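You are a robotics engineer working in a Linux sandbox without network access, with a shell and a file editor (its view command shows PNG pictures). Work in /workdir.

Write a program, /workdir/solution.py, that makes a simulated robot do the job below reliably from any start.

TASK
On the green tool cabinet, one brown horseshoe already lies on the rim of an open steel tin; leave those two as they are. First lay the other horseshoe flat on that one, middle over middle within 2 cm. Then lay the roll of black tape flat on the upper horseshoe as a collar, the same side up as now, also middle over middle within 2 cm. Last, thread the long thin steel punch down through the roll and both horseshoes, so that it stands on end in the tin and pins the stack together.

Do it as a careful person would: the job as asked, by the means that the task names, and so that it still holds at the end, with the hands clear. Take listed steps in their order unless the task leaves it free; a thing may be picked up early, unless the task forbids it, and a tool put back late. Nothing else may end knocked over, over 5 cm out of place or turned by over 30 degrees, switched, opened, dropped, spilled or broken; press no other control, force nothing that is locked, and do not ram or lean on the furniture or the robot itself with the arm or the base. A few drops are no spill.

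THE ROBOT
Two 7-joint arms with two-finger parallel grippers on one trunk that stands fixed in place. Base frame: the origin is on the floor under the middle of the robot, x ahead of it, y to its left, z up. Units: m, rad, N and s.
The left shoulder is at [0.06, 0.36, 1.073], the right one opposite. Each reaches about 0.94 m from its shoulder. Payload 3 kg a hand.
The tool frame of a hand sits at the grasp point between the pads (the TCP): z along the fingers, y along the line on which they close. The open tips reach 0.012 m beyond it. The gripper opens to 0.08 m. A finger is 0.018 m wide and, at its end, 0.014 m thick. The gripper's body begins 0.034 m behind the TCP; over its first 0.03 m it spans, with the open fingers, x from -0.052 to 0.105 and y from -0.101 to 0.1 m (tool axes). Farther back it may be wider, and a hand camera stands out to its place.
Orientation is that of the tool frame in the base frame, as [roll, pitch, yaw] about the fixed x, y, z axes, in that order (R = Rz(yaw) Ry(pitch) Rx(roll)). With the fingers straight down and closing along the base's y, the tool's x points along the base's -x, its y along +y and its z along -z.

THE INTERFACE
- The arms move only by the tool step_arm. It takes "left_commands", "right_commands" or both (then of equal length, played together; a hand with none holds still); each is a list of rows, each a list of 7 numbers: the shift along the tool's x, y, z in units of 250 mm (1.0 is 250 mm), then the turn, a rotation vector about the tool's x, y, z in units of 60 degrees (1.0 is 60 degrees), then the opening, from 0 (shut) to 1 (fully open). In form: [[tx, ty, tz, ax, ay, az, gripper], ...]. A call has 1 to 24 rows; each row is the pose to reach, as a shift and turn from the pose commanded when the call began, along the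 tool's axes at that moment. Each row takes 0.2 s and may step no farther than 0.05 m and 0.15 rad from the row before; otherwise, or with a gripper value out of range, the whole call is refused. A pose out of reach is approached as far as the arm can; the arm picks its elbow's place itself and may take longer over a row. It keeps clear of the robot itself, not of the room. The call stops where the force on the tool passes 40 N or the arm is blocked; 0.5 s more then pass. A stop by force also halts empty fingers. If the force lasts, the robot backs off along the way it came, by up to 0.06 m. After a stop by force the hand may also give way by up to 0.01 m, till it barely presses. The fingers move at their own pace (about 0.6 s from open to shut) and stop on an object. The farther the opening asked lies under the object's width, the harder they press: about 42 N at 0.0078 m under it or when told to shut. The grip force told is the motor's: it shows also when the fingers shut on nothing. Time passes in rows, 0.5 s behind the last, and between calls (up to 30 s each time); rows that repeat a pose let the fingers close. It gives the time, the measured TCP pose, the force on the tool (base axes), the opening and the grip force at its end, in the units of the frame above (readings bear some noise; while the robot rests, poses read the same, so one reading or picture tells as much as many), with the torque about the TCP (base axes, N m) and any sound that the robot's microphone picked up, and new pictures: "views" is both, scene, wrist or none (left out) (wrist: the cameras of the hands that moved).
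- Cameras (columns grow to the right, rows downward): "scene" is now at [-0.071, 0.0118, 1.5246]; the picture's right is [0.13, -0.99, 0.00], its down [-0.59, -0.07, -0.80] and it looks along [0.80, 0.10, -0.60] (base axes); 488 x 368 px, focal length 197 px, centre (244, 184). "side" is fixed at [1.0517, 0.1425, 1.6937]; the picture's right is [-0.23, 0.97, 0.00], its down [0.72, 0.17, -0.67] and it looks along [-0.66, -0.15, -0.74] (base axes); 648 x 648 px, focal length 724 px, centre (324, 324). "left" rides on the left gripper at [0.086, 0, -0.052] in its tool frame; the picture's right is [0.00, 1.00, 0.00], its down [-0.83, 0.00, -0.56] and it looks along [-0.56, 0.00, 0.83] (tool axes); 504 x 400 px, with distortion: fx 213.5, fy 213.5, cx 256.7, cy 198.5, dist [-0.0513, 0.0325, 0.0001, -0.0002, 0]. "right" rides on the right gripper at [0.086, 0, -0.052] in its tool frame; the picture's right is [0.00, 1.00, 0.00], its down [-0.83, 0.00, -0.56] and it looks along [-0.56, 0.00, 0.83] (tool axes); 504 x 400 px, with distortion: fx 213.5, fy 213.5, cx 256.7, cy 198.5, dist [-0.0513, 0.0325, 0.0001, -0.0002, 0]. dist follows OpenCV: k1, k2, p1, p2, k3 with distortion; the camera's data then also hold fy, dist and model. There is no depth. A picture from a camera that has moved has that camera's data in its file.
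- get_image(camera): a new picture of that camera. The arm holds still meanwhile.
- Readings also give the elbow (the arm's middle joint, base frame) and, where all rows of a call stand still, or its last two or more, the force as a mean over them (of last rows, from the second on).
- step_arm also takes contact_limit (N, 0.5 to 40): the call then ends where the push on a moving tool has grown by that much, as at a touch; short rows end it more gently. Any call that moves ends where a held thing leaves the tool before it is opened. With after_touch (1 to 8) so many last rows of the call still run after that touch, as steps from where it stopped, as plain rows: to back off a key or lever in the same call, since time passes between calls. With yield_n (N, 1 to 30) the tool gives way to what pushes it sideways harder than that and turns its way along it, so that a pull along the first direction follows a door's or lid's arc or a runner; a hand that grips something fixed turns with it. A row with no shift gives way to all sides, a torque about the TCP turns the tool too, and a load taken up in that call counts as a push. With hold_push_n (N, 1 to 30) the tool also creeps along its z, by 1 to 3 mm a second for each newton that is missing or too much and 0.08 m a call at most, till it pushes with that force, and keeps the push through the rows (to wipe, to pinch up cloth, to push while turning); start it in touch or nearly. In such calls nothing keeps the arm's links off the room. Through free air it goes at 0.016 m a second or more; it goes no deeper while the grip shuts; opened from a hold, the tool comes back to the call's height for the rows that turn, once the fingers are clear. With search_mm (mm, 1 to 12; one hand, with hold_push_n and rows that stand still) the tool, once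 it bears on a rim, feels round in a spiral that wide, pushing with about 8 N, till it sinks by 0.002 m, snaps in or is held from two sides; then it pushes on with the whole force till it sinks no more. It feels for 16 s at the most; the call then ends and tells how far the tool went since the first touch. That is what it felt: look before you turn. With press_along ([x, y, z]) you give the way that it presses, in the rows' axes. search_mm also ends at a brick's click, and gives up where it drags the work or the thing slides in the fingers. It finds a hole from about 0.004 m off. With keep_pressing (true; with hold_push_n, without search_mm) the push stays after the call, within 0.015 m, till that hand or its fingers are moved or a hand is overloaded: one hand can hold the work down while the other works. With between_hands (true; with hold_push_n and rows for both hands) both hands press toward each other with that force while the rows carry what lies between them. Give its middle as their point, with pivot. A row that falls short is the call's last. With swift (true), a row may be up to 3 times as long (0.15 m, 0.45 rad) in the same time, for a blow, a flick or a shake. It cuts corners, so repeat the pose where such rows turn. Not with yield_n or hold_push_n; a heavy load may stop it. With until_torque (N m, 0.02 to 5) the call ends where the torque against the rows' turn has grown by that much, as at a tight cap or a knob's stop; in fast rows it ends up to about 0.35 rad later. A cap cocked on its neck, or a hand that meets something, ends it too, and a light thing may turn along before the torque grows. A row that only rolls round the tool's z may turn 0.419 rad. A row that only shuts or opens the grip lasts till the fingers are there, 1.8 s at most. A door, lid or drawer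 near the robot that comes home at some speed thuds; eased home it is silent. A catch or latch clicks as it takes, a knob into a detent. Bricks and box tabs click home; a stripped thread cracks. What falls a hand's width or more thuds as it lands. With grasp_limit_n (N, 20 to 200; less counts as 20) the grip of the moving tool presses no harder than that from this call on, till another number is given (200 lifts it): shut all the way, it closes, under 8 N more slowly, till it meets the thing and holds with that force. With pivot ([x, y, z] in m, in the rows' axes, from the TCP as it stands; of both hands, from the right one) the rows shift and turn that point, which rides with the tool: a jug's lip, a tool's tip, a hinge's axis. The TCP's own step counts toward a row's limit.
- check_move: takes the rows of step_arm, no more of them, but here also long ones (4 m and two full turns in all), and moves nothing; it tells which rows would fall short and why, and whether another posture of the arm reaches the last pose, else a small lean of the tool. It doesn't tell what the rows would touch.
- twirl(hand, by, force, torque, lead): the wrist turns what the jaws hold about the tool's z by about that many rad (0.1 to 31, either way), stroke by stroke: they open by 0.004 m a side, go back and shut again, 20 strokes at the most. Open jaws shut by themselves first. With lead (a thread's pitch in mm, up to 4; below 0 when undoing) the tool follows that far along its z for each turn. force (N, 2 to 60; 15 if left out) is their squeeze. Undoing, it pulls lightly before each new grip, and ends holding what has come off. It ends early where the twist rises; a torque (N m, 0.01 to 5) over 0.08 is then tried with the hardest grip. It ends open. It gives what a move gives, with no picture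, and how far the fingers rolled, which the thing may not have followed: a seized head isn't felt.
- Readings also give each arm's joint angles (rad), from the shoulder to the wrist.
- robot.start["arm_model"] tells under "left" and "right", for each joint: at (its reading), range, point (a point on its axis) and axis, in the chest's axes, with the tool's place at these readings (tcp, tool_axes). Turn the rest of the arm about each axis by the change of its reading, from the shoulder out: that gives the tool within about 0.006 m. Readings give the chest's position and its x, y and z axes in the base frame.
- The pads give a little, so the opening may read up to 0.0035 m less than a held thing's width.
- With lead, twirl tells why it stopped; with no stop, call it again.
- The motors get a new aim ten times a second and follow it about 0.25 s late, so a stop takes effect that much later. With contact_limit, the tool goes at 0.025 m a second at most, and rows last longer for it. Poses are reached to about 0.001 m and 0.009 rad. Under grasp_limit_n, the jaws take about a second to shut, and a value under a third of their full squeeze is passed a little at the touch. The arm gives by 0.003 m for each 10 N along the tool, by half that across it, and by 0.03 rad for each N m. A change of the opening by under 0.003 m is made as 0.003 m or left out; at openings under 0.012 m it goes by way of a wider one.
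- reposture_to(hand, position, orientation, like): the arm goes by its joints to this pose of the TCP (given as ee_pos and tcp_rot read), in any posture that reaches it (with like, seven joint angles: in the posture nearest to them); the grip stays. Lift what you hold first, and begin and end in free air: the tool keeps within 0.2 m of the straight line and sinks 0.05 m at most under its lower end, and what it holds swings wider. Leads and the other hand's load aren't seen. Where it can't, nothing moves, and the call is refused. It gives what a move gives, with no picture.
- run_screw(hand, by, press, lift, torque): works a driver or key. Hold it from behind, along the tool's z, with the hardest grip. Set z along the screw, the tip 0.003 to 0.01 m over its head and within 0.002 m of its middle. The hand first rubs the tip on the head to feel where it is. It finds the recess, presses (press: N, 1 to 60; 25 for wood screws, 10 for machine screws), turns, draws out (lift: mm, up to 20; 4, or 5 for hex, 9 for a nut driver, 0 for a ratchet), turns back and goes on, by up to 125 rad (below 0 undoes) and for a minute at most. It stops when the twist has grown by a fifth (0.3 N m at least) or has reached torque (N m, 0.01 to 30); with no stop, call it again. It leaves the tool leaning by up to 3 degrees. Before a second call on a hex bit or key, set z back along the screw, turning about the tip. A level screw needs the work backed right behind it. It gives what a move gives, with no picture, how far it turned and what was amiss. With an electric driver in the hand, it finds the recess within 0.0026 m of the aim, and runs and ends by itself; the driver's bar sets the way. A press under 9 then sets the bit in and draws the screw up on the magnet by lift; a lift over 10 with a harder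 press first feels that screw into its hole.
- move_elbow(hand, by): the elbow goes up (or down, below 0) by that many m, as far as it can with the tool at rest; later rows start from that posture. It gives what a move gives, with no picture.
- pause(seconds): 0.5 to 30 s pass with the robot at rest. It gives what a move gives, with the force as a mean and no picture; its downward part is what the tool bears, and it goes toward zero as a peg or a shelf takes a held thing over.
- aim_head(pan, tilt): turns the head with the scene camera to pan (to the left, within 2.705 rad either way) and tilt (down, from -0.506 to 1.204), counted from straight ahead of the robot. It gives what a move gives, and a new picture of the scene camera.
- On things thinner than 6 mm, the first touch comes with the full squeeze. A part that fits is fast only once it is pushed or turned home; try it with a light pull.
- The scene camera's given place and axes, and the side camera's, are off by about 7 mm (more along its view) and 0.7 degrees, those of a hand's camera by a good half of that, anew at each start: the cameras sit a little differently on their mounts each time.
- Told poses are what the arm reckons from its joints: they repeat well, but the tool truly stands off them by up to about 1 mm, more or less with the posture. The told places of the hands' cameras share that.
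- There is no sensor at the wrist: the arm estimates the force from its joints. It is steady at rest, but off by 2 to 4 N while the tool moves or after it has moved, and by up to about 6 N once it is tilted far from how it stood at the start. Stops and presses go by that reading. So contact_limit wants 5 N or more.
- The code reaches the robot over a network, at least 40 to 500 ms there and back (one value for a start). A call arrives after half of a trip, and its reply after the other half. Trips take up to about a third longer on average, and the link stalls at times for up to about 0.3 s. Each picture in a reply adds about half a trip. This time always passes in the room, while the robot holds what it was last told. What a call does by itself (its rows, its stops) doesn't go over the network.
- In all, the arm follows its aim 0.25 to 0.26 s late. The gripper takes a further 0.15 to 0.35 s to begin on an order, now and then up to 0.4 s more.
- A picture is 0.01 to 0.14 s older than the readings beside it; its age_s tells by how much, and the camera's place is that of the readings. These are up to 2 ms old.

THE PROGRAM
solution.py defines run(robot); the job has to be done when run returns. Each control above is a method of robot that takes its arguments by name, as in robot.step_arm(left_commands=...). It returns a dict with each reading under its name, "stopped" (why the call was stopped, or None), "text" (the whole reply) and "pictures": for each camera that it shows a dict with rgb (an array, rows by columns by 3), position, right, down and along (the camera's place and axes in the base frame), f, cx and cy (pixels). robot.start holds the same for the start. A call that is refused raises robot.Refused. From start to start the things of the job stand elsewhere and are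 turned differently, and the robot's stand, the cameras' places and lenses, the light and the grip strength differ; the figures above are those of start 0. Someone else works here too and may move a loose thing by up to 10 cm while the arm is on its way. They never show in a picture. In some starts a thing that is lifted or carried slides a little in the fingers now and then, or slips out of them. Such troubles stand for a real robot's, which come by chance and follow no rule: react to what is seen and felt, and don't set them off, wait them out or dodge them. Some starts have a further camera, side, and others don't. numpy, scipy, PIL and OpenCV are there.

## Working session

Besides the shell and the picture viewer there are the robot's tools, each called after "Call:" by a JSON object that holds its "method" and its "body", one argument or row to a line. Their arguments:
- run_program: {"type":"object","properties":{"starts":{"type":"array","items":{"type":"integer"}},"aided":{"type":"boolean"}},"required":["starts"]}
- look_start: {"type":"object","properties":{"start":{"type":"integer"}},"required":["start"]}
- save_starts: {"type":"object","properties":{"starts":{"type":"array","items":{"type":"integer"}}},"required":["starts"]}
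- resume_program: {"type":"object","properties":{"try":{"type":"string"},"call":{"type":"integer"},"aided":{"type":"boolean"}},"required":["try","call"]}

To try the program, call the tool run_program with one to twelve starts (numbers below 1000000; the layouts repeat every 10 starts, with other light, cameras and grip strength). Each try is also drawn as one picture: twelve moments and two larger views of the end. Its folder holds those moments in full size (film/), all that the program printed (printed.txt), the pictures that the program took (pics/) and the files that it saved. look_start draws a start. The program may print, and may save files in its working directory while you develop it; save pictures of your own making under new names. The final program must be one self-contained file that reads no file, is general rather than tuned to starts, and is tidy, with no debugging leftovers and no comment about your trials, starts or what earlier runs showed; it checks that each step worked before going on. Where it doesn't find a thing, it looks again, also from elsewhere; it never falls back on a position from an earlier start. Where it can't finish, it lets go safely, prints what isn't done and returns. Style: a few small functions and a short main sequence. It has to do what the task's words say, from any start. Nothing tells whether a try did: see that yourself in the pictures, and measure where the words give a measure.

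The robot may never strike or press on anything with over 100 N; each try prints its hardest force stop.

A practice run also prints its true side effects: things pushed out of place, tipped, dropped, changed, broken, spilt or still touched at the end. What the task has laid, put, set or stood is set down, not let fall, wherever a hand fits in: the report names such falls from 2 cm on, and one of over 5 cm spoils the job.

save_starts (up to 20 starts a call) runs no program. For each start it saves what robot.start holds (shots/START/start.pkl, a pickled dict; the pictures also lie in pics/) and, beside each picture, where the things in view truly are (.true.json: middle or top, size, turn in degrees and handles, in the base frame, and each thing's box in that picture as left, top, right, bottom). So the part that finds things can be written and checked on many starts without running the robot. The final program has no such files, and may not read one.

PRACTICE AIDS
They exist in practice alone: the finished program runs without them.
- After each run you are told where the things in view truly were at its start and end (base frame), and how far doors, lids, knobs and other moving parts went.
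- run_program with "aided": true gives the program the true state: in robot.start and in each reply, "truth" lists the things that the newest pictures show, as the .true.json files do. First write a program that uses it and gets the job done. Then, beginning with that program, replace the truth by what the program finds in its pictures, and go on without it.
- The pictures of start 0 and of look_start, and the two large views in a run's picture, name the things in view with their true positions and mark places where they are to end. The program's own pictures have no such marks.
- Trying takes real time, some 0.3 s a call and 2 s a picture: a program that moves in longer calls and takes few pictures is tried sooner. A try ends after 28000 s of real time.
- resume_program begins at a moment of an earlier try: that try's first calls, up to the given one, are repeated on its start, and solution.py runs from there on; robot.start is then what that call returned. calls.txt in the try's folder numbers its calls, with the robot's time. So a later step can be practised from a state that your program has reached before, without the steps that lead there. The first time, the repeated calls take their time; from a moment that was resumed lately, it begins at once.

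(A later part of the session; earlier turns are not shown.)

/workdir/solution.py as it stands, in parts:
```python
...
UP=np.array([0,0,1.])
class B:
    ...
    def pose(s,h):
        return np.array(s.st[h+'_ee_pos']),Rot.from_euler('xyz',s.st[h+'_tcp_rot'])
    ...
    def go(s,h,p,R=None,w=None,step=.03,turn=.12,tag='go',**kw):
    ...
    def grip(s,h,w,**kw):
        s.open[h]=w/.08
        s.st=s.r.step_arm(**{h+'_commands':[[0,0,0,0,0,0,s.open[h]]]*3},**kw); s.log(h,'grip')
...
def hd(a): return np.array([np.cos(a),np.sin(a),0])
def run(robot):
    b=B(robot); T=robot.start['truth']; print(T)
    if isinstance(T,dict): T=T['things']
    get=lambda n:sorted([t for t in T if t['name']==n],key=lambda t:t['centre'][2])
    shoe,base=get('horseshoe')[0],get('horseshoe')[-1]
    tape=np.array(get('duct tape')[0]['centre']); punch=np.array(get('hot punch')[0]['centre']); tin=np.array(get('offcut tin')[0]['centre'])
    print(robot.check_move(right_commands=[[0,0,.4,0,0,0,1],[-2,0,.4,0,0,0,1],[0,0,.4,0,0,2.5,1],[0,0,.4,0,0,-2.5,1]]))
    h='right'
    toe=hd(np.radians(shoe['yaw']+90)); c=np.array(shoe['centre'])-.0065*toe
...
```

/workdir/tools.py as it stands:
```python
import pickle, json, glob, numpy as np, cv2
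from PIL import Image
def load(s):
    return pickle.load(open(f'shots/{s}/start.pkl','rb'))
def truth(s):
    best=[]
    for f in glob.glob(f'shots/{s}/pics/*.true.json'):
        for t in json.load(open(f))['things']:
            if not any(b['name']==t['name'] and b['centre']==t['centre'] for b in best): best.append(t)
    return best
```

Call:
{"method": "run_program", "body": {
  "starts": [0],
  "aided": true
}}

```text
start 0: the program ran to its end; ended at 117 s after 81 calls; force stops 0; side effects: none; picture: runs/002_start0/film.png
truly, at the start (base frame, m): horseshoe middle [0.516, -0.129, 0.964], turned 40.0 degrees; horseshoe middle [0.686, -0.004, 1.024], turned 22.0 degrees; duct tape middle [0.658, 0.248, 0.984], turned -96.0 degrees; hot punch middle [0.555, 0.08, 0.968], turned -90.0 degrees; offcut tin middle [0.689, -0.011, 0.99], turned 22.0 degrees; tape measure middle [0.819, -0.14, 0.993], turned -90.0 degrees
truly, at the end (base frame, m): horseshoe middle [0.516, -0.129, 0.964], turned 40.0 degrees; horseshoe middle [0.686, -0.004, 1.024], turned 23.0 degrees; duct tape middle [0.686, -0.009, 1.052], turned -115.0 degrees; hot punch middle [0.678, -0.006, 1.045], turned -24.0 degrees; offcut tin middle [0.69, -0.012, 0.99], turned 23.0 degrees; top tool cabinet drawer middle [0.581, 0.08, 0.872], slid to 0.0 (shut 0.0, open 0.375); tape measure middle [0.819, -0.14, 0.993], turned -90.0 degrees; second tool cabinet drawer middle [0.581, 0.08, 0.779], slid to 0.0 (shut 0.0, open 0.375)
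truly, parts that move: top tool cabinet drawer slides from 0 (shut) to 375 (open) mm: 0 at the start, 0 to 0 on the way, 0 at the end; second tool cabinet drawer slides from 0 (shut) to 375 (open) mm: 0 at the start, 0 to 0 on the way, 0 at the end; third tool cabinet drawer slides from 0 (shut) to 375 (open) mm: 0 at the start, 0 to 0 on the way, 0 at the end; fourth tool cabinet drawer slides from 0 (shut) to 375 (open) mm: 0 at the start, 0 to 0 on the way, 0 at the end
4, 1.024], 23.0, 0), ('duct tape', [0.688, -0.01, 1.052], -114.0, 0), ('hot punch', [0.673, -0.002, 1.068], -2.0, 8), ('offcut tin', [0.689, -0.011, 0.99], 22.0, 0), ('tape measure', [0.819, -0.14, 0.993], -90.0, 1)]
  look side [('horseshoe', [0.516, -0.129, 0.964], 40.0, 0), ('horseshoe', [0.686, -0.004, 1.024], 23.0, 0), ('duct tape', [0.688, -0.01, 1.052], -114.0, 0), ('hot punch', [0.673, -0.002, 1.068], -2.0, 8), ('offcut tin', [0.689, -0.011, 0.99], 22.0, 0), ('tape measure', [0.819, -0.14, 0.993], -90.0, 1)]
touch t 111.8 [0.6569, 0.0066, 1.1217] [3.14, 1.101, 2.611] F [-1.0, -0.6, 0.1] T [0.31, -0.18, 0.11] w 0.0153 41.7 q [-0.461, 0.375, 0.967, 1.871, -2.136, 0.103, 1.84] stopped in row 13 (left hand): the force on the tool changed by as much as was asked; the commanded pose now lies on the row's line, as far along as the tool got
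     ["left joints allow a turn about the tool's z of: [6.283, -1.047]", "stopped in row 13 (left hand): the force on the tool changed by as much as was asked; the commanded pose now lies on the row's line, as far along as the tool got"]
grip t 113.8 [0.657, 0.0066, 1.1217] [3.142, 1.101, 2.611] F [-1.1, -0.6, 0.3] T [0.33, -0.15, 0.1] w 0.0503 0.1 q [-0.461, 0.375, 0.967, 1.871, -2.138, 0.103, 1.84] None
     ["left joints allow a turn about the tool's z of: [6.283, -1.047]"]
  look right [('horseshoe', [0.516, -0.129, 0.964], 40.0, 0), ('horseshoe', [0.686, -0.004, 1.024], 23.0, 0), ('duct tape', [0.686, -0.009, 1.052], -115.0, 0), ('hot punch', [0.678, -0.006, 1.045], -24.0, 34), ('offcut tin', [0.69, -0.012, 0.99], 23.0, 0), ('tape measure', [0.819, -0.14, 0.993], -90.0, 1)]
go t 116.3 [0.596, 0.0428, 1.1772] [3.14, 1.101, 2.611] F [0.2, -0.1, -0.3] T [0.1, -0.19, 0.06] w 0.0503 0.0 q [-1.36, 0.059, 1.761, 1.997, -2.201, -0.108, 2.093] None
     ["left joints allow a turn about the tool's z of: [6.283, -1.047]"]
  look left [('horseshoe', [0.516, -0.129, 0.964], 40.0, 0), ('horseshoe', [0.686, -0.004, 1.024], 23.0, 0), ('duct tape', [0.686, -0.009, 1.052], -115.0, 0), ('hot punch', [0.678, -0.006, 1.045], -24.0, 34), ('offcut tin', [0.69, -0.012, 0.99], 23.0, 0), ('tape measure', [0.819, -0.14, 0.993], -90.0, 1)]
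  look right [('horseshoe', [0.516, -0.129, 0.964], 40.0, 0), ('horseshoe', [0.686, -0.004, 1.024], 23.0, 0), ('duct tape', [0.686, -0.009, 1.052], -115.0, 0), ('hot punch', [0.678, -0.006, 1.045], -24.0, 34), ('offcut tin', [0.69, -0.012, 0.99], 23.0, 0), ('tape measure', [0.819, -0.14, 0.993], -90.0, 1)]
```

```bash
cd /workdir; ls runs/002_start0 runs/002_start0/pics | head -40; grep -v "^  look" runs/002_start0/printed.txt | grep -v "joints allow a turn about the tool's z of: \[[-0-9., ]*\]\"\]$" | cut -c1-900 | tail -n +2 | sed 's/; the commanded pose now.*//' | cut -c1-1200
```

```text
runs/002_start0:
calls.txt
film
film.png
pics
printed.txt
solution.py

runs/002_start0/pics:
000_left.json
000_left.png
000_right.json
000_right.png
000_scene.json
000_scene.png
000_side.json
000_side.png
003_right.json
003_right.png
005_right.json
005_right.png
010_right.json
010_right.png
013_right.json
013_right.png
015_right.json
015_right.png
016_side.json
016_side.png
019_right.json
019_right.png
020_left.json
020_left.png
022_right.json
022_right.png
027_right.json
027_right.png
030_right.json
030_right.png
032_left.json
{'stopped': None, 'text': 'right hand would fall short: row 2, 3 (row 2: the arm is stretched; short by 0.238 m and 0.0 rad; another posture of the arm reaches the last pose)', 'right hand would fall short': 'row 2, 3 (row 2: the arm is stretched; short by 0.238 m and 0.0 rad; another posture of the arm reaches the last pose)', 'truth': [{'name': 'horseshoe', 'centre': [0.516, -0.129, 0.964], 'size': [0.118, 0.114, 0.008], 'yaw': 40.0, 'tilt': 0, 'foot_top_z': [0.96, 0.968]}, {'name': 'horseshoe', 'centre': [0.686, -0.004, 1.024], 'size': [0.118, 0.114, 0.008], 'yaw': 22.0, 'tilt': 0, 'foot_top_z': [1.02, 1.028]}, {'name': 'duct tape', 'centre': [0.658, 0.248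, 0.984], 'size': [0.115, 0.115, 0.048], 'yaw': -96.0, 'tilt': 0, 'foot_top_z': [0.96, 1.008]}, {'name': 'hot punch', 'centre': [0.555, 0.08, 0.968], 'size': [0.016, 0.016, 0.19], 'yaw': -90.0, 'tilt': 90, 'foot_top_z': [0.957, 0.979
go t 2.4 [0.5198, -0.1337, 1.12] [-3.136, 0.0, -2.445] F [0.5, 0.3, -0.3] T [0.12, -0.19, 0.18] w 0.0799 0.0 q [0.264, -0.14, 0.187, 2.101, 0.023, 1.178, -0.258] None
go t 4.5 [0.4859, -0.0935, 1.0405] [3.14, 0.0, -2.445] F [0.0, -0.8, 0.7] T [0.26, -0.12, 0.04] w 0.0459 0.0 q [0.309, -0.103, 0.246, 2.269, 0.033, 0.972, -0.162] None
go t 6.3 [0.4854, -0.0936, 0.9821] [3.138, -0.002, -2.444] F [0.0, 1.2, -0.7] T [-0.05, -0.13, 0.12] w 0.0459 0.2 q [0.307, -0.017, 0.25, 2.337, 0.01, 0.824, -0.147] None
touch t 8.0 [0.4858, -0.0938, 0.982] [3.137, 0.0, -2.445] F [0.9, 1.0, -0.3] T [-0.02, -0.08, 0.09] w 0.0459 0.0 q [0.307, -0.017, 0.25, 2.337, 0.012, 0.822, -0.148] stopped in row 4 (right hand): the force on the tool changed by as much as was asked
     ["right joints allow a turn about the tool's z of: [2.094, -3.491]", "stopped in row 4 (right hand): the force on the tool changed by as much as was asked
go t 9.0 [0.486, -0.0933, 0.9845] [-3.14, -0.002, -2.438] F [0.4, 0.9, -1.1] T [0.09, -0.12, -0.02] w 0.0459 0.1 q [0.309, -0.019, 0.251, 2.334, 0.003, 0.831, -0.147] None
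grip t 11.5 [0.486, -0.0933, 0.9843] [-3.14, -0.003, -2.438] F [0.4, 1.1, -1.3] T [0.07, -0.13, 0.0] w 0.0 32.6 q [0.309, -0.019, 0.251, 2.334, 0.005, 0.831, -0.147] None
go t 14.1 [0.486, -0.0937, 1.0895] [-3.14, -0.003, -2.44] F [0.9, 1.2, -2.0] T [0.01, 0.05, 0.0] w 0.0 32.7 q [0.307, -0.152, 0.243, 2.189, 0.038, 1.103, -0.173] None
go t 18.4 [0.6431, -0.0369, 1.0911] [-3.136, 0.002, -1.065] F [-0.3, -0.2, -1.6] T [0.08, -0.15, 0.08] w 0.0 32.7 q [0.278, 0.367, 0.274, 1.538, -0.099, 1.248, -1.511] None
go t 20.6 [0.6416, -0.037, 1.0573] [-3.136, 0.002, -1.066] F [0.3, 0.5, -1.1] T [-0.02, -0.14, 0.07] w 0.0 32.8 q [0.276, 0.38, 0.272, 1.602, -0.106, 1.168, -1.504] None
touch t 25.1 [0.6436, -0.0365, 1.0427] [3.14, 0.0, -1.067] F [-0.9, 0.9, -0.8] T [0.01, -0.32, 0.23] w 0.0 32.5 q [0.278, 0.4, 0.271, 1.609, -0.115, 1.148, -1.499] None
grip t 27.0 [0.6435, -0.0365, 1.042] [3.131, 0.003, -1.067] F [-0.7, 1.0, -1.0] T [-0.07, -0.15, 0.13] w 0.0401 0.0 q [0.278, 0.407, 0.271, 1.6, -0.112, 1.161, -1.501] None
go t 28.4 [0.6419, -0.0366, 1.0994] [-3.14, -0.002, -1.058] F [-0.1, -0.2, -2.5] T [0.18, -0.14, 0.08] w 0.0401 0.0 q [0.276, 0.363, 0.279, 1.518, -0.103, 1.272, -1.515] None
go t 33.3 [0.5199, -0.2197, 1.2005] [-3.141, 0.005, 3.139] F [0.5, -0.9, -1.0] T [0.13, -0.02, 0.02] w 0.0799 0.0 q [0.14, -0.262, 0.14, 2.023, 0.037, 1.374, 0.269] None
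go t 37.0 [0.6579, 0.2472, 1.1504] [-3.14, 0.002, -1.752] F [-0.3, 0.6, 1.4] T [-0.24, -0.1, 0.03] w 0.0799 0.1 q [-0.009, 0.15, 0.211, 1.677, -0.035, 1.316, 1.599] None
go t 39.1 [0.6105, 0.2573, 1.05] [-3.136, 0.002, -1.756] F [-0.6, 2.5, 0.3] T [-0.23, -0.01, 0.27] w 0.05 0.1 q [-0.016, 0.056, 0.202, 2.058, -0.016, 1.025, 1.581] None
go t 41.5 [0.6103, 0.2568, 0.99] [3.137, 0.0, -1.756] F [0.0, 1.0, 1.2] T [-0.05, -0.07, 0.12] w 0.05 0.0 q [-0.009, 0.134, 0.199, 2.121, -0.033, 0.895, 1.593] None
grip t 43.5 [0.6105, 0.257, 0.9898] [3.14, 0.0, -1.756] F [-0.2, 0.0, 2.5] T [-0.04, 0.0, 0.17] w 0.0201 42.1 q [-0.009, 0.133, 0.199, 2.124, -0.033, 0.89, 1.595] None
go t 46.2 [0.611, 0.2574, 1.11] [3.133, 0.0, -1.756] F [0.3, 0.7, -2.2] T [-0.07, 0.04, 0.25] w 0.0201 42.1 q [-0.009, 0.017, 0.194, 1.944, -0.003, 1.189, 1.573] None
go t 49.4 [0.6474, 0.0127, 1.1113] [-3.138, 0.0, -2.108] F [-0.7, 1.2, -1.9] T [-0.15, -0.09, 0.27] w 0.0201 41.3 q [0.267, 0.428, 0.342, 1.403, -0.143, 1.332, 1.648] None
go t 51.6 [0.6475, 0.0136, 1.0738] [-3.138, 0.0, -2.108] F [-0.2, 0.9, -1.7] T [0.04, -0.01, 0.22] w 0.0201 42.7 q [0.264, 0.436, 0.335, 1.487, -0.147, 1.241, 1.651] None
touch t 55.6 [0.6476, 0.0129, 1.0599] [-3.141, 0.0, -2.1] F [0.6, 1.0, -0.4] T [-0.13, 0.11, 0.23] w 0.0201 42.5 q [0.267, 0.447, 0.33, 1.504, -0.15, 1.215, 1.662] None
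grip t 57.5 [0.6476, 0.0129, 1.06] [-3.141, 0.0, -2.1] F [0.4, 1.9, 1.6] T [-0.25, -0.02, 0.14] w 0.0401 0.1 q [0.267, 0.447, 0.33, 1.504, -0.15, 1.215, 1.662] None
go t 58.9 [0.6486, 0.0134, 1.1404] [-3.14, -0.002, -2.1] F [-0.6, 1.5, 0.5] T [-0.06, -0.15, 0.21] w 0.0401 0.0 q [0.283, 0.429, 0.328, 1.323, -0.136, 1.41, 1.648] None
go t 65.3 [0.4899, 0.0809, 1.201] [-3.138, 0.002, 1.567] F [1.3, 1.6, 1.6] T [-0.25, 0.11, 0.15] w 0.0401 0.1 q [0.042, -0.178, 0.487, 1.913, 0.087, 1.389, -1.068] None
go t 68.9 [0.5396, 0.08, 1.1494] [-3.138, 0.0, -0.005] F [-0.1, 1.0, 0.9] T [-0.19, 0.0, 0.21] w 0.0799 0.1 q [0.115, -0.021, 0.41, 1.887, 0.005, 1.274, -2.623] None
go t 71.4 [0.4895, 0.0795, 1.0501] [-3.14, -0.614, 0.004] F [-1.1, -1.3, 1.5] T [0.24, -0.23, 0.29] w 0.0449 0.1 q [-0.024, -0.288, 0.62, 2.56, -0.536, 0.354, -2.058] None
go t 73.4 [0.49, 0.0796, 0.9856] [-3.14, -0.614, 0.002] F [-1.7, -0.6, 1.3] T [0.14, -0.3, 0.24] w 0.0449 0.1 q [-0.312, -0.143, 0.864, 2.553, -0.946, 0.265, -1.691] None
touch t 77.3 [0.49, 0.0798, 0.9753] [-3.142, -0.604, 0.002] F [0.2, 0.3, 0.2] T [0.11, -0.1, 0.09] w 0.0449 0.0 q [-0.335, -0.105, 0.881, 2.543, -1.016, 0.271, -1.635] stopped in row 13 (left hand): the force on the tool changed by as much as was asked
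     ["left joints allow a turn about the tool's z of: [1.92, -5.411]", "stopped in row 13 (left hand): the force on the tool changed by as much as was asked
go t 78.4 [0.49, 0.0808, 0.9772] [-3.14, -0.612, -0.007] F [0.2, 0.6, -0.1] T [0.19, -0.25, 0.09] w 0.0449 0.0 q [-0.335, -0.115, 0.878, 2.548, -1.026, 0.258, -1.635] None
grip t 80.4 [0.49, 0.0807, 0.9773] [-3.14, -0.612, -0.007] F [-0.4, 0.4, 0.1] T [0.23, -0.32, 0.08] w 0.0153 42.4 q [-0.335, -0.117, 0.878, 2.548, -1.026, 0.26, -1.635] None
go t 82.6 [0.4704, 0.0802, 1.0] [3.141, -0.607, 0.0] F [-0.3, 0.0, -2.6] T [0.03, -0.26, 0.16] w 0.0153 42.2 q [-0.168, -0.246, 0.763, 2.621, -0.737, 0.257, -1.843] None
go t 86.1 [0.4588, 0.0803, 1.1993] [-3.141, -0.613, 0.007] F [-0.5, -0.6, -1.7] T [0.14, 0.02, 0.09] w 0.0153 42.0 q [0.244, -0.531, 0.403, 2.409, -0.236, 0.742, -2.353] None
x of R2 [-0.39103799  0.23064403 -0.89100652]
go t 91.2 [0.4801, 0.1501, 1.2906] [3.137, 0.007, 1.567] F [-0.9, 0.4, -1.5] T [-0.18, -0.16, 0.1] w 0.0153 41.7 q [-0.038, -0.284, 0.412, 1.787, 0.117, 1.609, -1.211] None
go t 94.6 [0.5721, 0.0578, 1.2662] [3.126, 1.093, 2.601] F [-1.2, -0.3, -1.5] T [0.3, -0.16, 0.23] w 0.0153 41.8 q [-0.014, -0.304, 0.616, 2.276, 0.874, 0.04, -0.702] None
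go t 97.5 [0.6558, 0.0062, 1.268] [-3.129, 1.099, 2.614] F [-0.4, -1.0, -2.4] T [0.2, -0.08, 0.23] w 0.0153 41.7 q [-0.483, 0.045, 1.007, 2.021, -0.194, -0.003, 0.157] None
go t 106.8 [0.657, 0.0069, 1.1315] [-3.138, 1.101, 2.616] F [-0.9, 0.7, -2.5] T [0.22, -0.09, 0.14] w 0.0153 42.3 q [-0.103, 0.269, 0.559, 1.806, -2.225, -0.021, 2.061] None
touch t 111.8 [0.6569, 0.0066, 1.1217] [3.14, 1.101, 2.611] F [-1.0, -0.6, 0.1] T [0.31, -0.18, 0.11] w 0.0153 41.7 q [-0.461, 0.375, 0.967, 1.871, -2.136, 0.103, 1.84] stopped in row 13 (left hand): the force on the tool changed by as much as was asked
     ["left joints allow a turn about the tool's z of: [6.283, -1.047]", "stopped in row 13 (left hand): the force on the tool changed by as much as was asked
grip t 113.8 [0.657, 0.0066, 1.1217] [3.142, 1.101, 2.611] F [-1.1, -0.6, 0.3] T [0.33, -0.15, 0.1] w 0.0503 0.1 q [-0.461, 0.375, 0.967, 1.871, -2.138, 0.103, 1.84] None
go t 116.3 [0.596, 0.0428, 1.1772] [3.14, 1.101, 2.611] F [0.2, -0.1, -0.3] T [0.1, -0.19, 0.06] w 0.0503 0.0 q [-1.36, 0.059, 1.761, 1.997, -2.201, -0.108, 2.093] None
```

View /workdir/runs/002_start0/film.png

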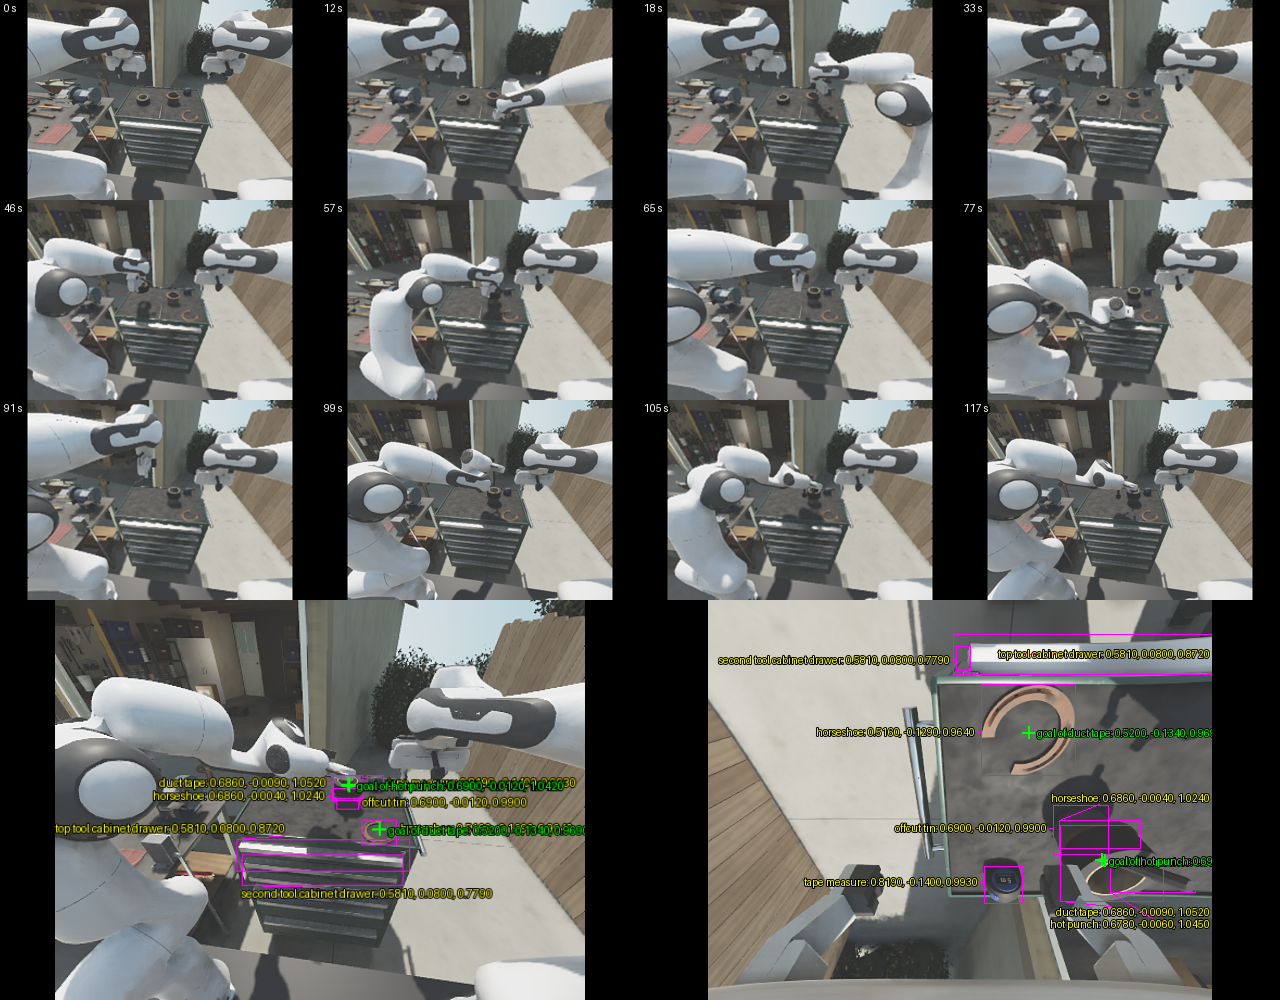

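```bash
cd /workdir; cat >> tools.py <<'E'
import os
from PIL import ImageDraw
def sheet(run, names, out='pics/sheet.png', cols=3, size=(504,400)):
    n=len(names); rows=(n+cols-1)//cols
    W=Image.new('RGB',(size[0]*cols,size[1]*rows))
    for i,nm in enumerate(names):
        f=nm if nm.endswith('.png') else f'{run}/pics/{nm}.png'
        m=Image.open(f).convert('RGB'); m.thumbnail(size); ImageDraw.Draw(m).text((3,3),nm[-30:],fill=(255,255,0))
        W.paste(m,(i%cols*size[0],i//cols*size[1]))
    W.save(out)
def pic(run,name):
    d=json.load(open(f'{run}/pics/{name}.json')); d={k:(np.array(v) if isinstance(v,list) else v) for k,v in d.items()}
    d['rgb']=np.array(Image.open(f'{run}/pics/{name}.png').convert('RGB')); return d
E
ls runs/002_start0/pics/*.png | xargs -n1 basename | tr '\n' ' '; grep "^  look" runs/002_start0/printed.txt | tail -14 | sed "s/.*\(look [a-z]*\).*\(('hot punch[^)]*)\).*/\1 \2/"
```

```text
000_left.png 000_right.png 000_scene.png 000_side.png 003_right.png 005_right.png 010_right.png 013_right.png 015_right.png 016_side.png 019_right.png 020_left.png 022_right.png 027_right.png 030_right.png 032_left.png 035_left.png 038_left.png 041_left.png 043_left.png 044_right.png 047_left.png 052_left.png 053_right.png 057_left.png 060_left.png 062_side.png 067_left.png 070_left.png 072_left.png 073_right.png 074_side.png 078_left.png 079_right.png 082_left.png 083_right.png 084_side.png 085_scene.png 089_left.png 090_right.png 091_side.png 095_right.png 097_left.png 098_right.png look right ('hot punch', [0.524, 0.081, 1.191], -89.0, 90)
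look side ('hot punch', [0.524, 0.081, 1.191], -89.0, 90)
look left ('hot punch', [0.587, 0.05, 1.202], -2.0, 7)
look right ('hot punch', [0.587, 0.049, 1.203], -2.0, 7)
look left ('hot punch', [0.671, -0.003, 1.204], -3.0, 8)
look right ('hot punch', [0.671, -0.003, 1.204], -3.0, 8)
look side ('hot punch', [0.671, -0.003, 1.204], -3.0, 8)
look scene ('hot punch', [0.671, -0.003, 1.204], -3.0, 8)
look left ('hot punch', [0.673, -0.002, 1.068], -2.0, 8)
look right ('hot punch', [0.673, -0.002, 1.068], -2.0, 8)
look side ('hot punch', [0.673, -0.002, 1.068], -2.0, 8)
look right ('hot punch', [0.678, -0.006, 1.045], -24.0, 34)
look left ('hot punch', [0.678, -0.006, 1.045], -24.0, 34)
look right ('hot punch', [0.678, -0.006, 1.045], -24.0, 34)
```

```bash
cd /workdir; python3 -c "
from tools import *
sheet('runs/002_start0',['003_right','010_right','019_right','038_left','043_left','052_left','057_left','060_left','072_left','082_left','083_right','097_left'])
sheet('runs/002_start0',['062_side','074_side','091_side'],'pics/sheet2.png',3,(648,648))"
```

```text
(no output)
```

View /workdir/pics/sheet.png

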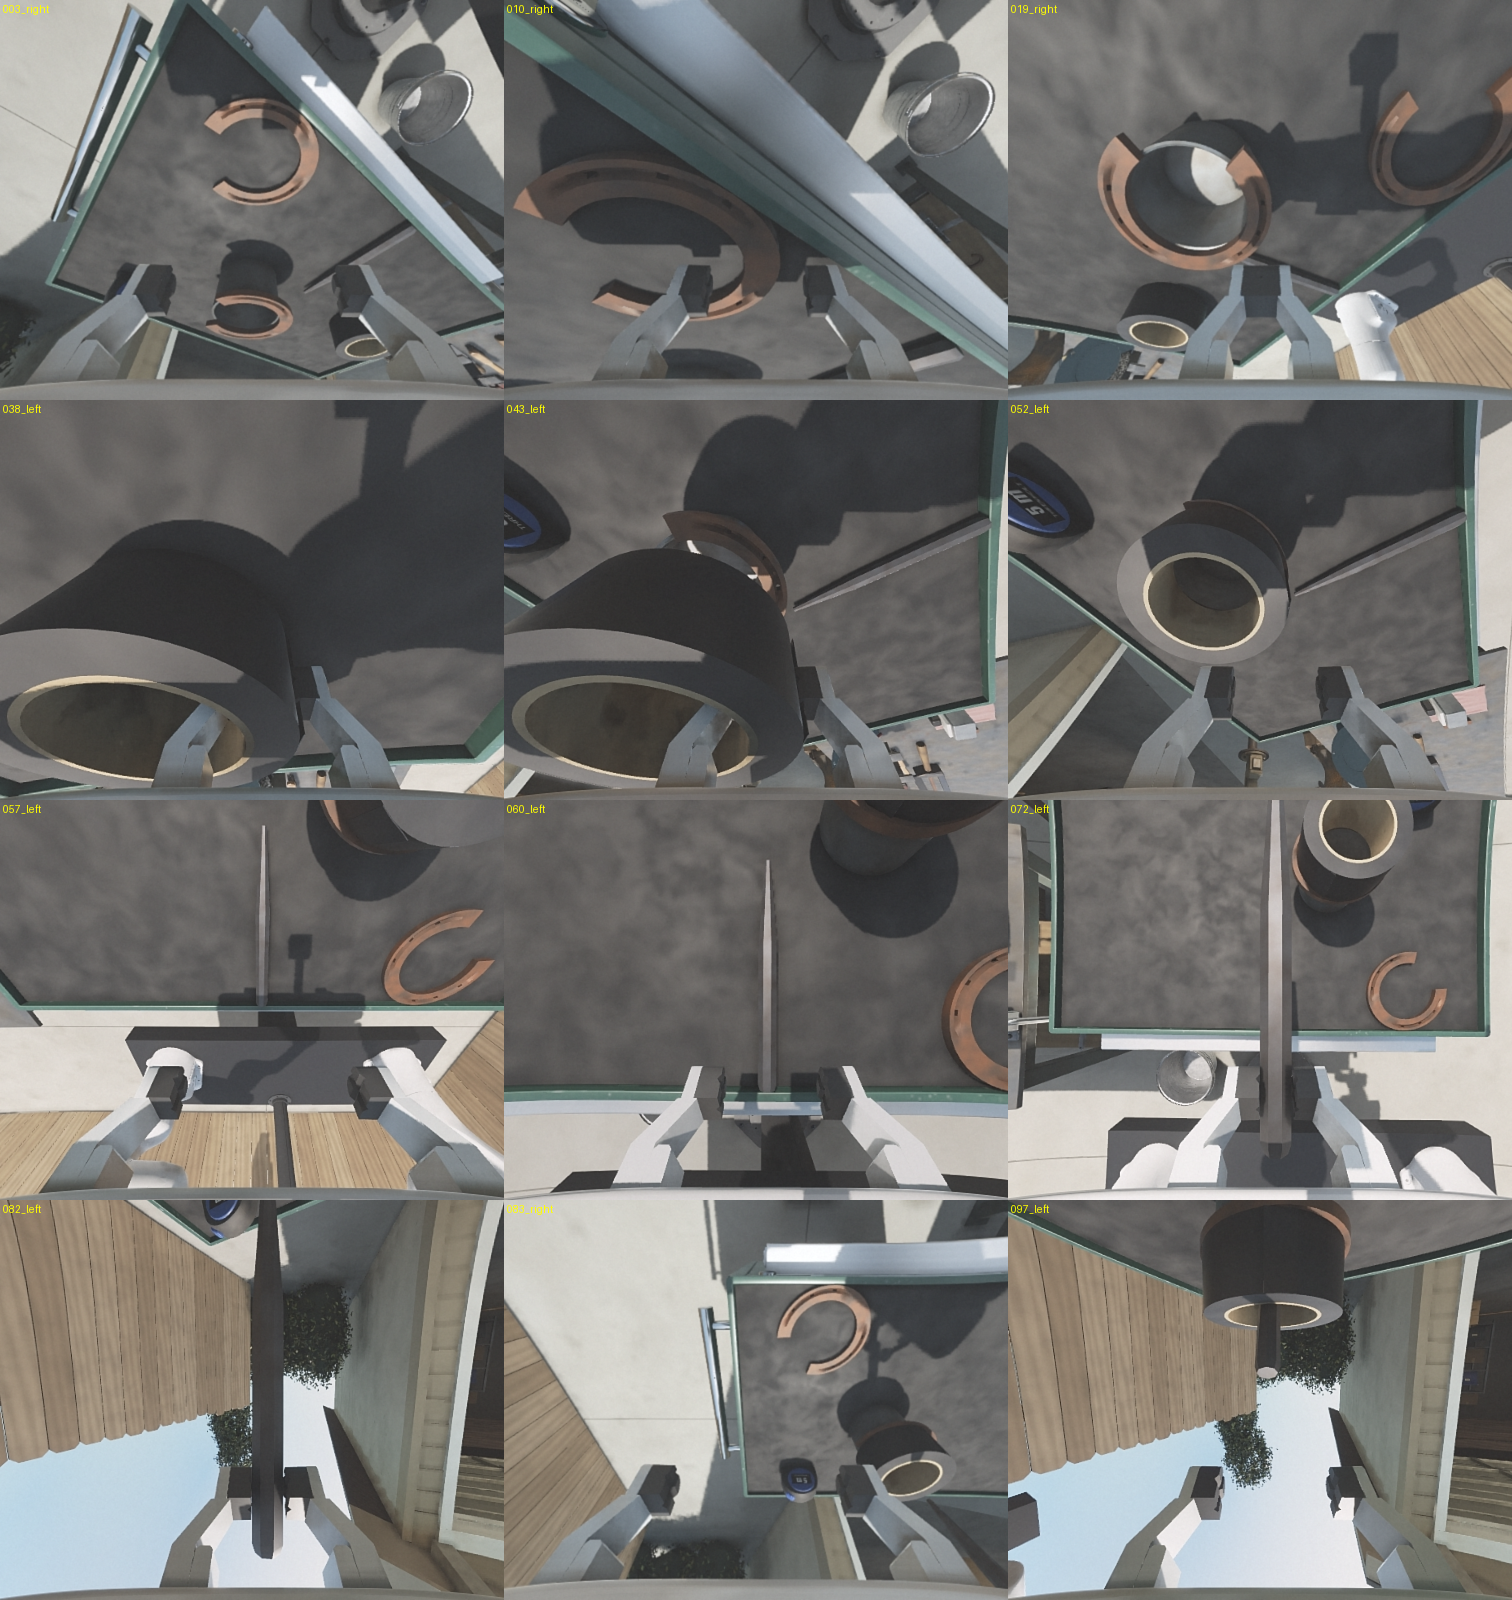

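View /workdir/pics/sheet2.png

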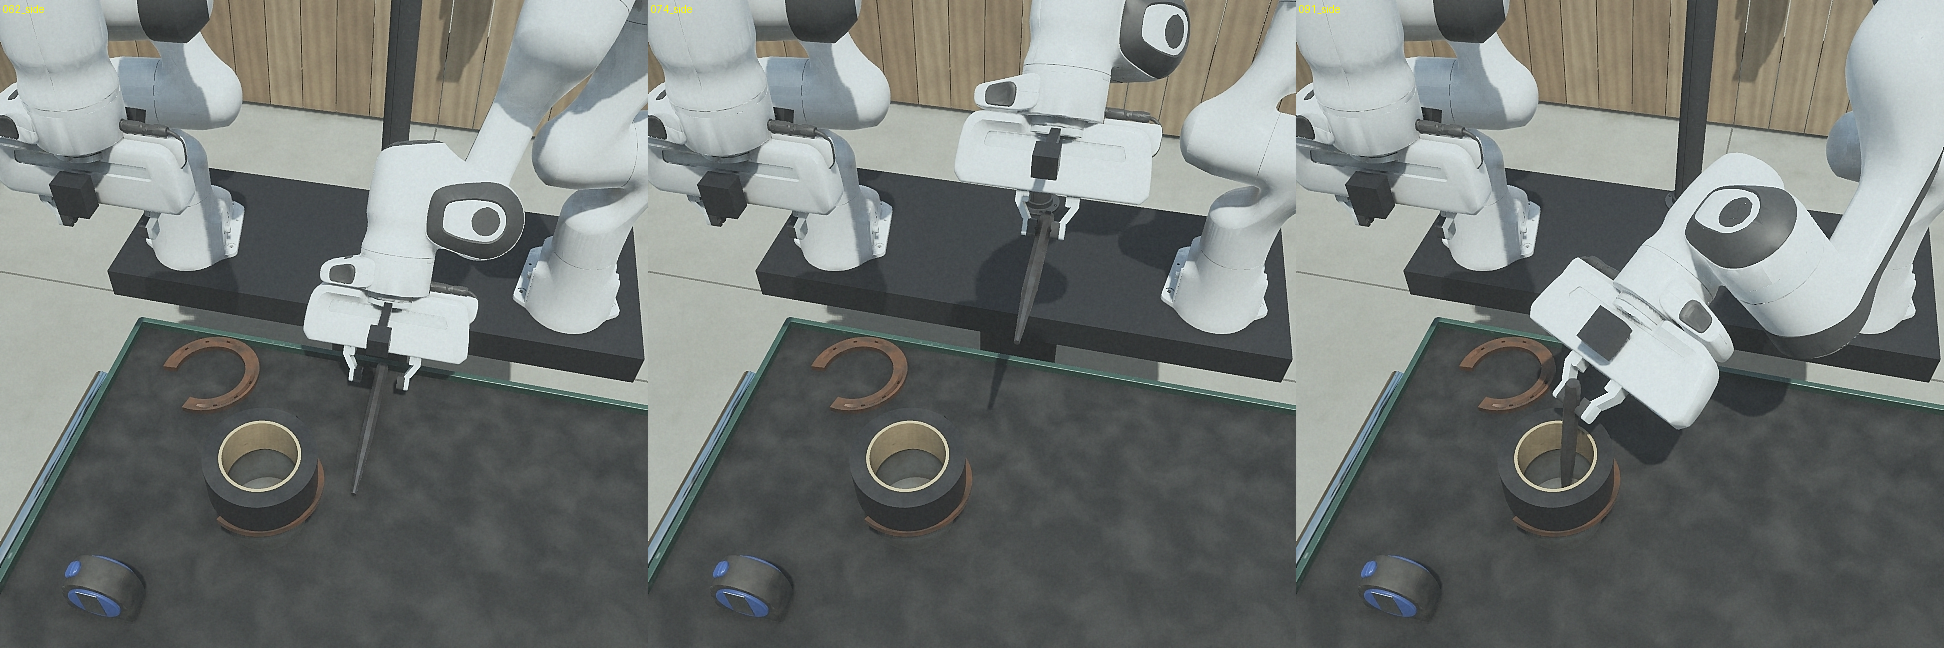

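```bash
cd /workdir; tail -22 runs/002_start0/calls.txt | cut -c1-150; cp solution.py exp1.py
python3 - <<'E'
s=open('/workdir/exp1.py').read()
s=s[:s.index('def run(robot)')]
open('/workdir/explib.py','w').write(s)
s+='''
def pt(b):
    r=b.r.get_image(camera='side')
    print('   ',r['clock'] if 'clock' in r else '',[(t['name'],t['centre'],t.get('yaw'),t.get('tilt')) for t in r.get('truth',[]) if t['name'] in('hot punch','duct tape')])
def run(robot):
    b=B(robot); h='left'; b.open[h]=0
    p,R=b.pose(h); u=np.array([-.629,.371,0]); u/=np.linalg.norm(u)
    pt(b)
    b.go(h,p+.010*u,R,step=.002); pt(b)
    p,R=b.pose(h)
    b.go(h,p-UP*.02,R,step=.001,contact_limit=5,tag='touch'); pt(b)
    b.grip(h,.022); pt(b)
    b.grip(h,.035); pt(b)
    robot.pause(seconds=3); pt(b)
    robot.pause(seconds=10); pt(b)
'''
open('/workdir/solution.py','w').write(s)
E
```

```text
60 86.9 s get_image
61 87.4 s get_image
62 91.2 s step_arm
63 94.6 s step_arm
64 95.0 s get_image
65 95.5 s get_image
66 97.5 s step_arm
67 97.8 s get_image
68 98.3 s get_image
69 98.8 s get_image
70 99.3 s get_image
71 105.2 s step_arm
72 106.8 s step_arm
73 107.2 s get_image
74 107.6 s get_image
75 108.1 s get_image
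76 111.8 s step_arm
77 113.8 s step_arm
78 114.2 s get_image
79 116.3 s step_arm
80 116.6 s get_image
81 117.1 s get_image
```

Call:
{"method": "resume_program", "body": {
  "try": "002_start0",
  "call": 75,
  "aided": true
}}

```text
start 0: the program ran to its end; ended at 136 s after 13 calls; force stops 0; side effects: none; picture: runs/003_start0/film.png
truly, at the start (base frame, m): horseshoe middle [0.516, -0.129, 0.964], turned 40.0 degrees; horseshoe middle [0.686, -0.004, 1.024], turned 22.0 degrees; duct tape middle [0.658, 0.248, 0.984], turned -96.0 degrees; hot punch middle [0.555, 0.08, 0.968], turned -90.0 degrees; offcut tin middle [0.689, -0.011, 0.99], turned 22.0 degrees; tape measure middle [0.819, -0.14, 0.993], turned -90.0 degrees
truly, at the end (base frame, m): horseshoe middle [0.516, -0.129, 0.964], turned 40.0 degrees; horseshoe middle [0.686, -0.004, 1.024], turned 23.0 degrees; duct tape middle [0.688, -0.01, 1.052], turned -114.0 degrees; hot punch middle [0.664, 0.004, 1.058], turned -2.0 degrees; offcut tin middle [0.689, -0.011, 0.99], turned 22.0 degrees; tape measure middle [0.819, -0.14, 0.993], turned -90.0 degrees; top tool cabinet drawer middle [0.581, 0.08, 0.872], slid to 0.0 (shut 0.0, open 0.375); second tool cabinet drawer middle [0.581, 0.08, 0.779], slid to 0.0 (shut 0.0, open 0.375); third tool cabinet drawer middle [0.581, 0.08, 0.685], slid to 0.0 (shut 0.0, open 0.375)
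truly, parts that move: top tool cabinet drawer slides from 0 (shut) to 375 (open) mm: 0 at the start, 0 to 0 on the way, 0 at the end; second tool cabinet drawer slides from 0 (shut) to 375 (open) mm: 0 at the start, 0 to 0 on the way, 0 at the end; third tool cabinet drawer slides from 0 (shut) to 375 (open) mm: 0 at the start, 0 to 0 on the way, 0 at the end; fourth tool cabinet drawer slides from 0 (shut) to 375 (open) mm: 0 at the start, 0 to 0 on the way, 0 at the end
     [('duct tape', [0.688, -0.01, 1.052], -114.0, 0), ('hot punch', [0.673, -0.002, 1.068], -2.0, 8)]
go t 110.7 [0.6483, 0.0126, 1.1324] [-3.138, 1.103, 2.615] F [-1.3, -0.4, -1.6] T [0.25, -0.18, 0.08] w 0.0153 42.3 q [-0.281, 0.262, 0.745, 1.855, -2.222, 0.007, 2.028] None
     ["left joints allow a turn about the tool's z of: [6.283, -1.047]"]
     [('duct tape', [0.688, -0.01, 1.052], -114.0, 0), ('hot punch', [0.664, 0.003, 1.069], -2.0, 8)]
touch t 114.8 [0.6488, 0.0125, 1.1217] [-3.14, 1.103, 2.615] F [-1.2, -0.6, 0.3] T [0.26, -0.17, 0.22] w 0.0153 42.1 q [-0.602, 0.405, 1.122, 1.922, -2.143, 0.147, 1.805] stopped in row 13 (left hand): the force on the tool changed by as much as was asked; the commanded pose now lies on the row's line, as far along as the tool got
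     ["left joints allow a turn about the tool's z of: [6.283, -1.047]", "stopped in row 13 (left hand): the force on the tool changed by as much as was asked; the commanded pose now lies on the row's line, as far along as the tool got"]
     [('duct tape', [0.688, -0.01, 1.052], -114.0, 0), ('hot punch', [0.665, 0.003, 1.058], -2.0, 8)]
grip t 117.1 [0.6486, 0.0118, 1.122] [3.128, 1.098, 2.6] F [-0.9, -0.6, 0.5] T [0.21, -0.16, 0.1] w 0.0224 0.0 q [-0.593, 0.396, 1.11, 1.922, -2.122, 0.145, 1.785] None
     ["left joints allow a turn about the tool's z of: [6.283, -1.047]"]
     [('duct tape', [0.688, -0.01, 1.052], -114.0, 0), ('hot punch', [0.664, 0.004, 1.058], -2.0, 8)]
grip t 119.4 [0.6486, 0.0118, 1.122] [3.128, 1.098, 2.6] F [-1.0, -0.6, 0.5] T [0.21, -0.17, 0.1] w 0.0354 0.0 q [-0.593, 0.396, 1.11, 1.922, -2.122, 0.145, 1.785] None
     ["left joints allow a turn about the tool's z of: [6.283, -1.047]"]
     [('duct tape', [0.688, -0.01, 1.052], -114.0, 0), ('hot punch', [0.664, 0.004, 1.058], -2.0, 8)]
     [('duct tape', [0.688, -0.01, 1.052], -114.0, 0), ('hot punch', [0.664, 0.004, 1.058], -2.0, 8)]
     [('duct tape', [0.688, -0.01, 1.052], -114.0, 0), ('hot punch', [0.664, 0.004, 1.058], -2.0, 8)]
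```

```bash
cd /workdir; cat >> tools.py <<'E'
def project(p,P):
    d=np.asarray(P)-p['position']; z=np.maximum(d@p['along'],1e-3); x=d@p['right']/z; y=d@p['down']/z
    k=p.get('dist',np.zeros(5)); r2=np.minimum(x*x+y*y,4); g=1+k[0]*r2+k[1]*r2*r2
    return np.stack([p['cx']+p['f']*x*g,p['cy']+p.get('fy',p['f'])*y*g],-1)
def rect(p,c,yaw,half,res):
    a=np.arange(-half,half,res); X,Y=np.meshgrid(a,-a); cs,sn=np.cos(yaw),np.sin(yaw)
    P=np.stack([c[0]+cs*X-sn*Y,c[1]+sn*X+cs*Y,X*0+c[2]],-1); uv=project(p,P).astype(np.float32)
    return cv2.remap(p['rgb'],uv[...,0],uv[...,1],cv2.INTER_CUBIC)
E
python3 -c "
from tools import *
R='runs/002_start0'
ims=[rect(pic(R,'003_right'),[.520,-.134,.968],np.radians(40),.075,.00025),rect(pic(R,'005_right'),[.520,-.134,.968],np.radians(40),.075,.00025),rect(pic(R,'052_left'),[.688,-.010,1.076],0,.075,.00025)]
out=[]
for m in ims:
    m=np.clip(m*1.3,0,255).astype(np.uint8)
    for i in range(20,600,40): m[i,::3]=(0,255,0); m[::3,i]=(0,255,0)
    out.append(m)
p=rect(pic(R,'057_left'),[.555,.08,.968],0,.1125,.000125)[750:1050]; p=np.clip(p*1.5,0,255).astype(np.uint8)
for i in range(20,1800,80): p[::3,i]=(0,255,0)
for i in range(70,300,80): p[i,::3]=(0,255,0)
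Image.fromarray(np.vstack([np.hstack(out),p])).save('pics/z1.png')"
```

```text
(no output)
```

View /workdir/pics/z1.png

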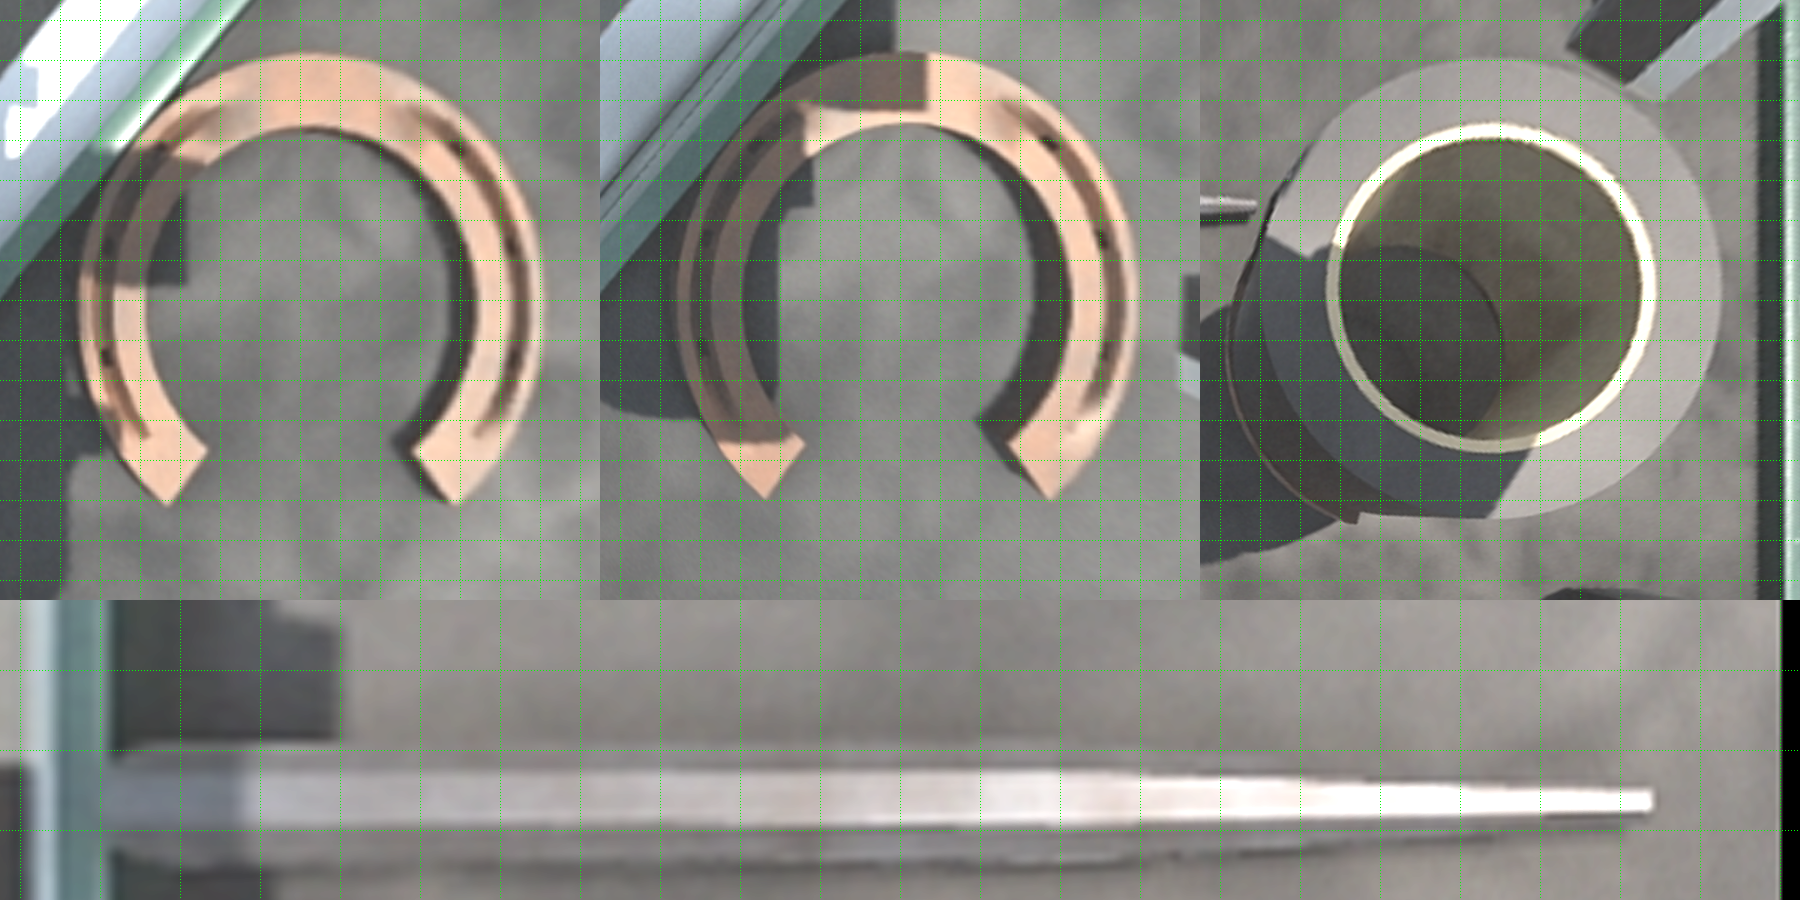

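```bash
cd /workdir; python3 -c "
from tools import *
m=rect(pic('runs/002_start0','072_left'),[.68,.08,.96],0,.36,.001)
for i in range(10,720,50): m[i,::3]=(0,255,0); m[::3,i]=(0,255,0)
m2=rect(load(0)['pictures']['left'],[.68,.08,.96],0,.36,.001)
for i in range(10,720,50): m2[i,::3]=(0,255,0); m2[::3,i]=(0,255,0)
Image.fromarray(np.hstack([m,m2])).save('pics/z1.png')"
```

```text
(no output)
```

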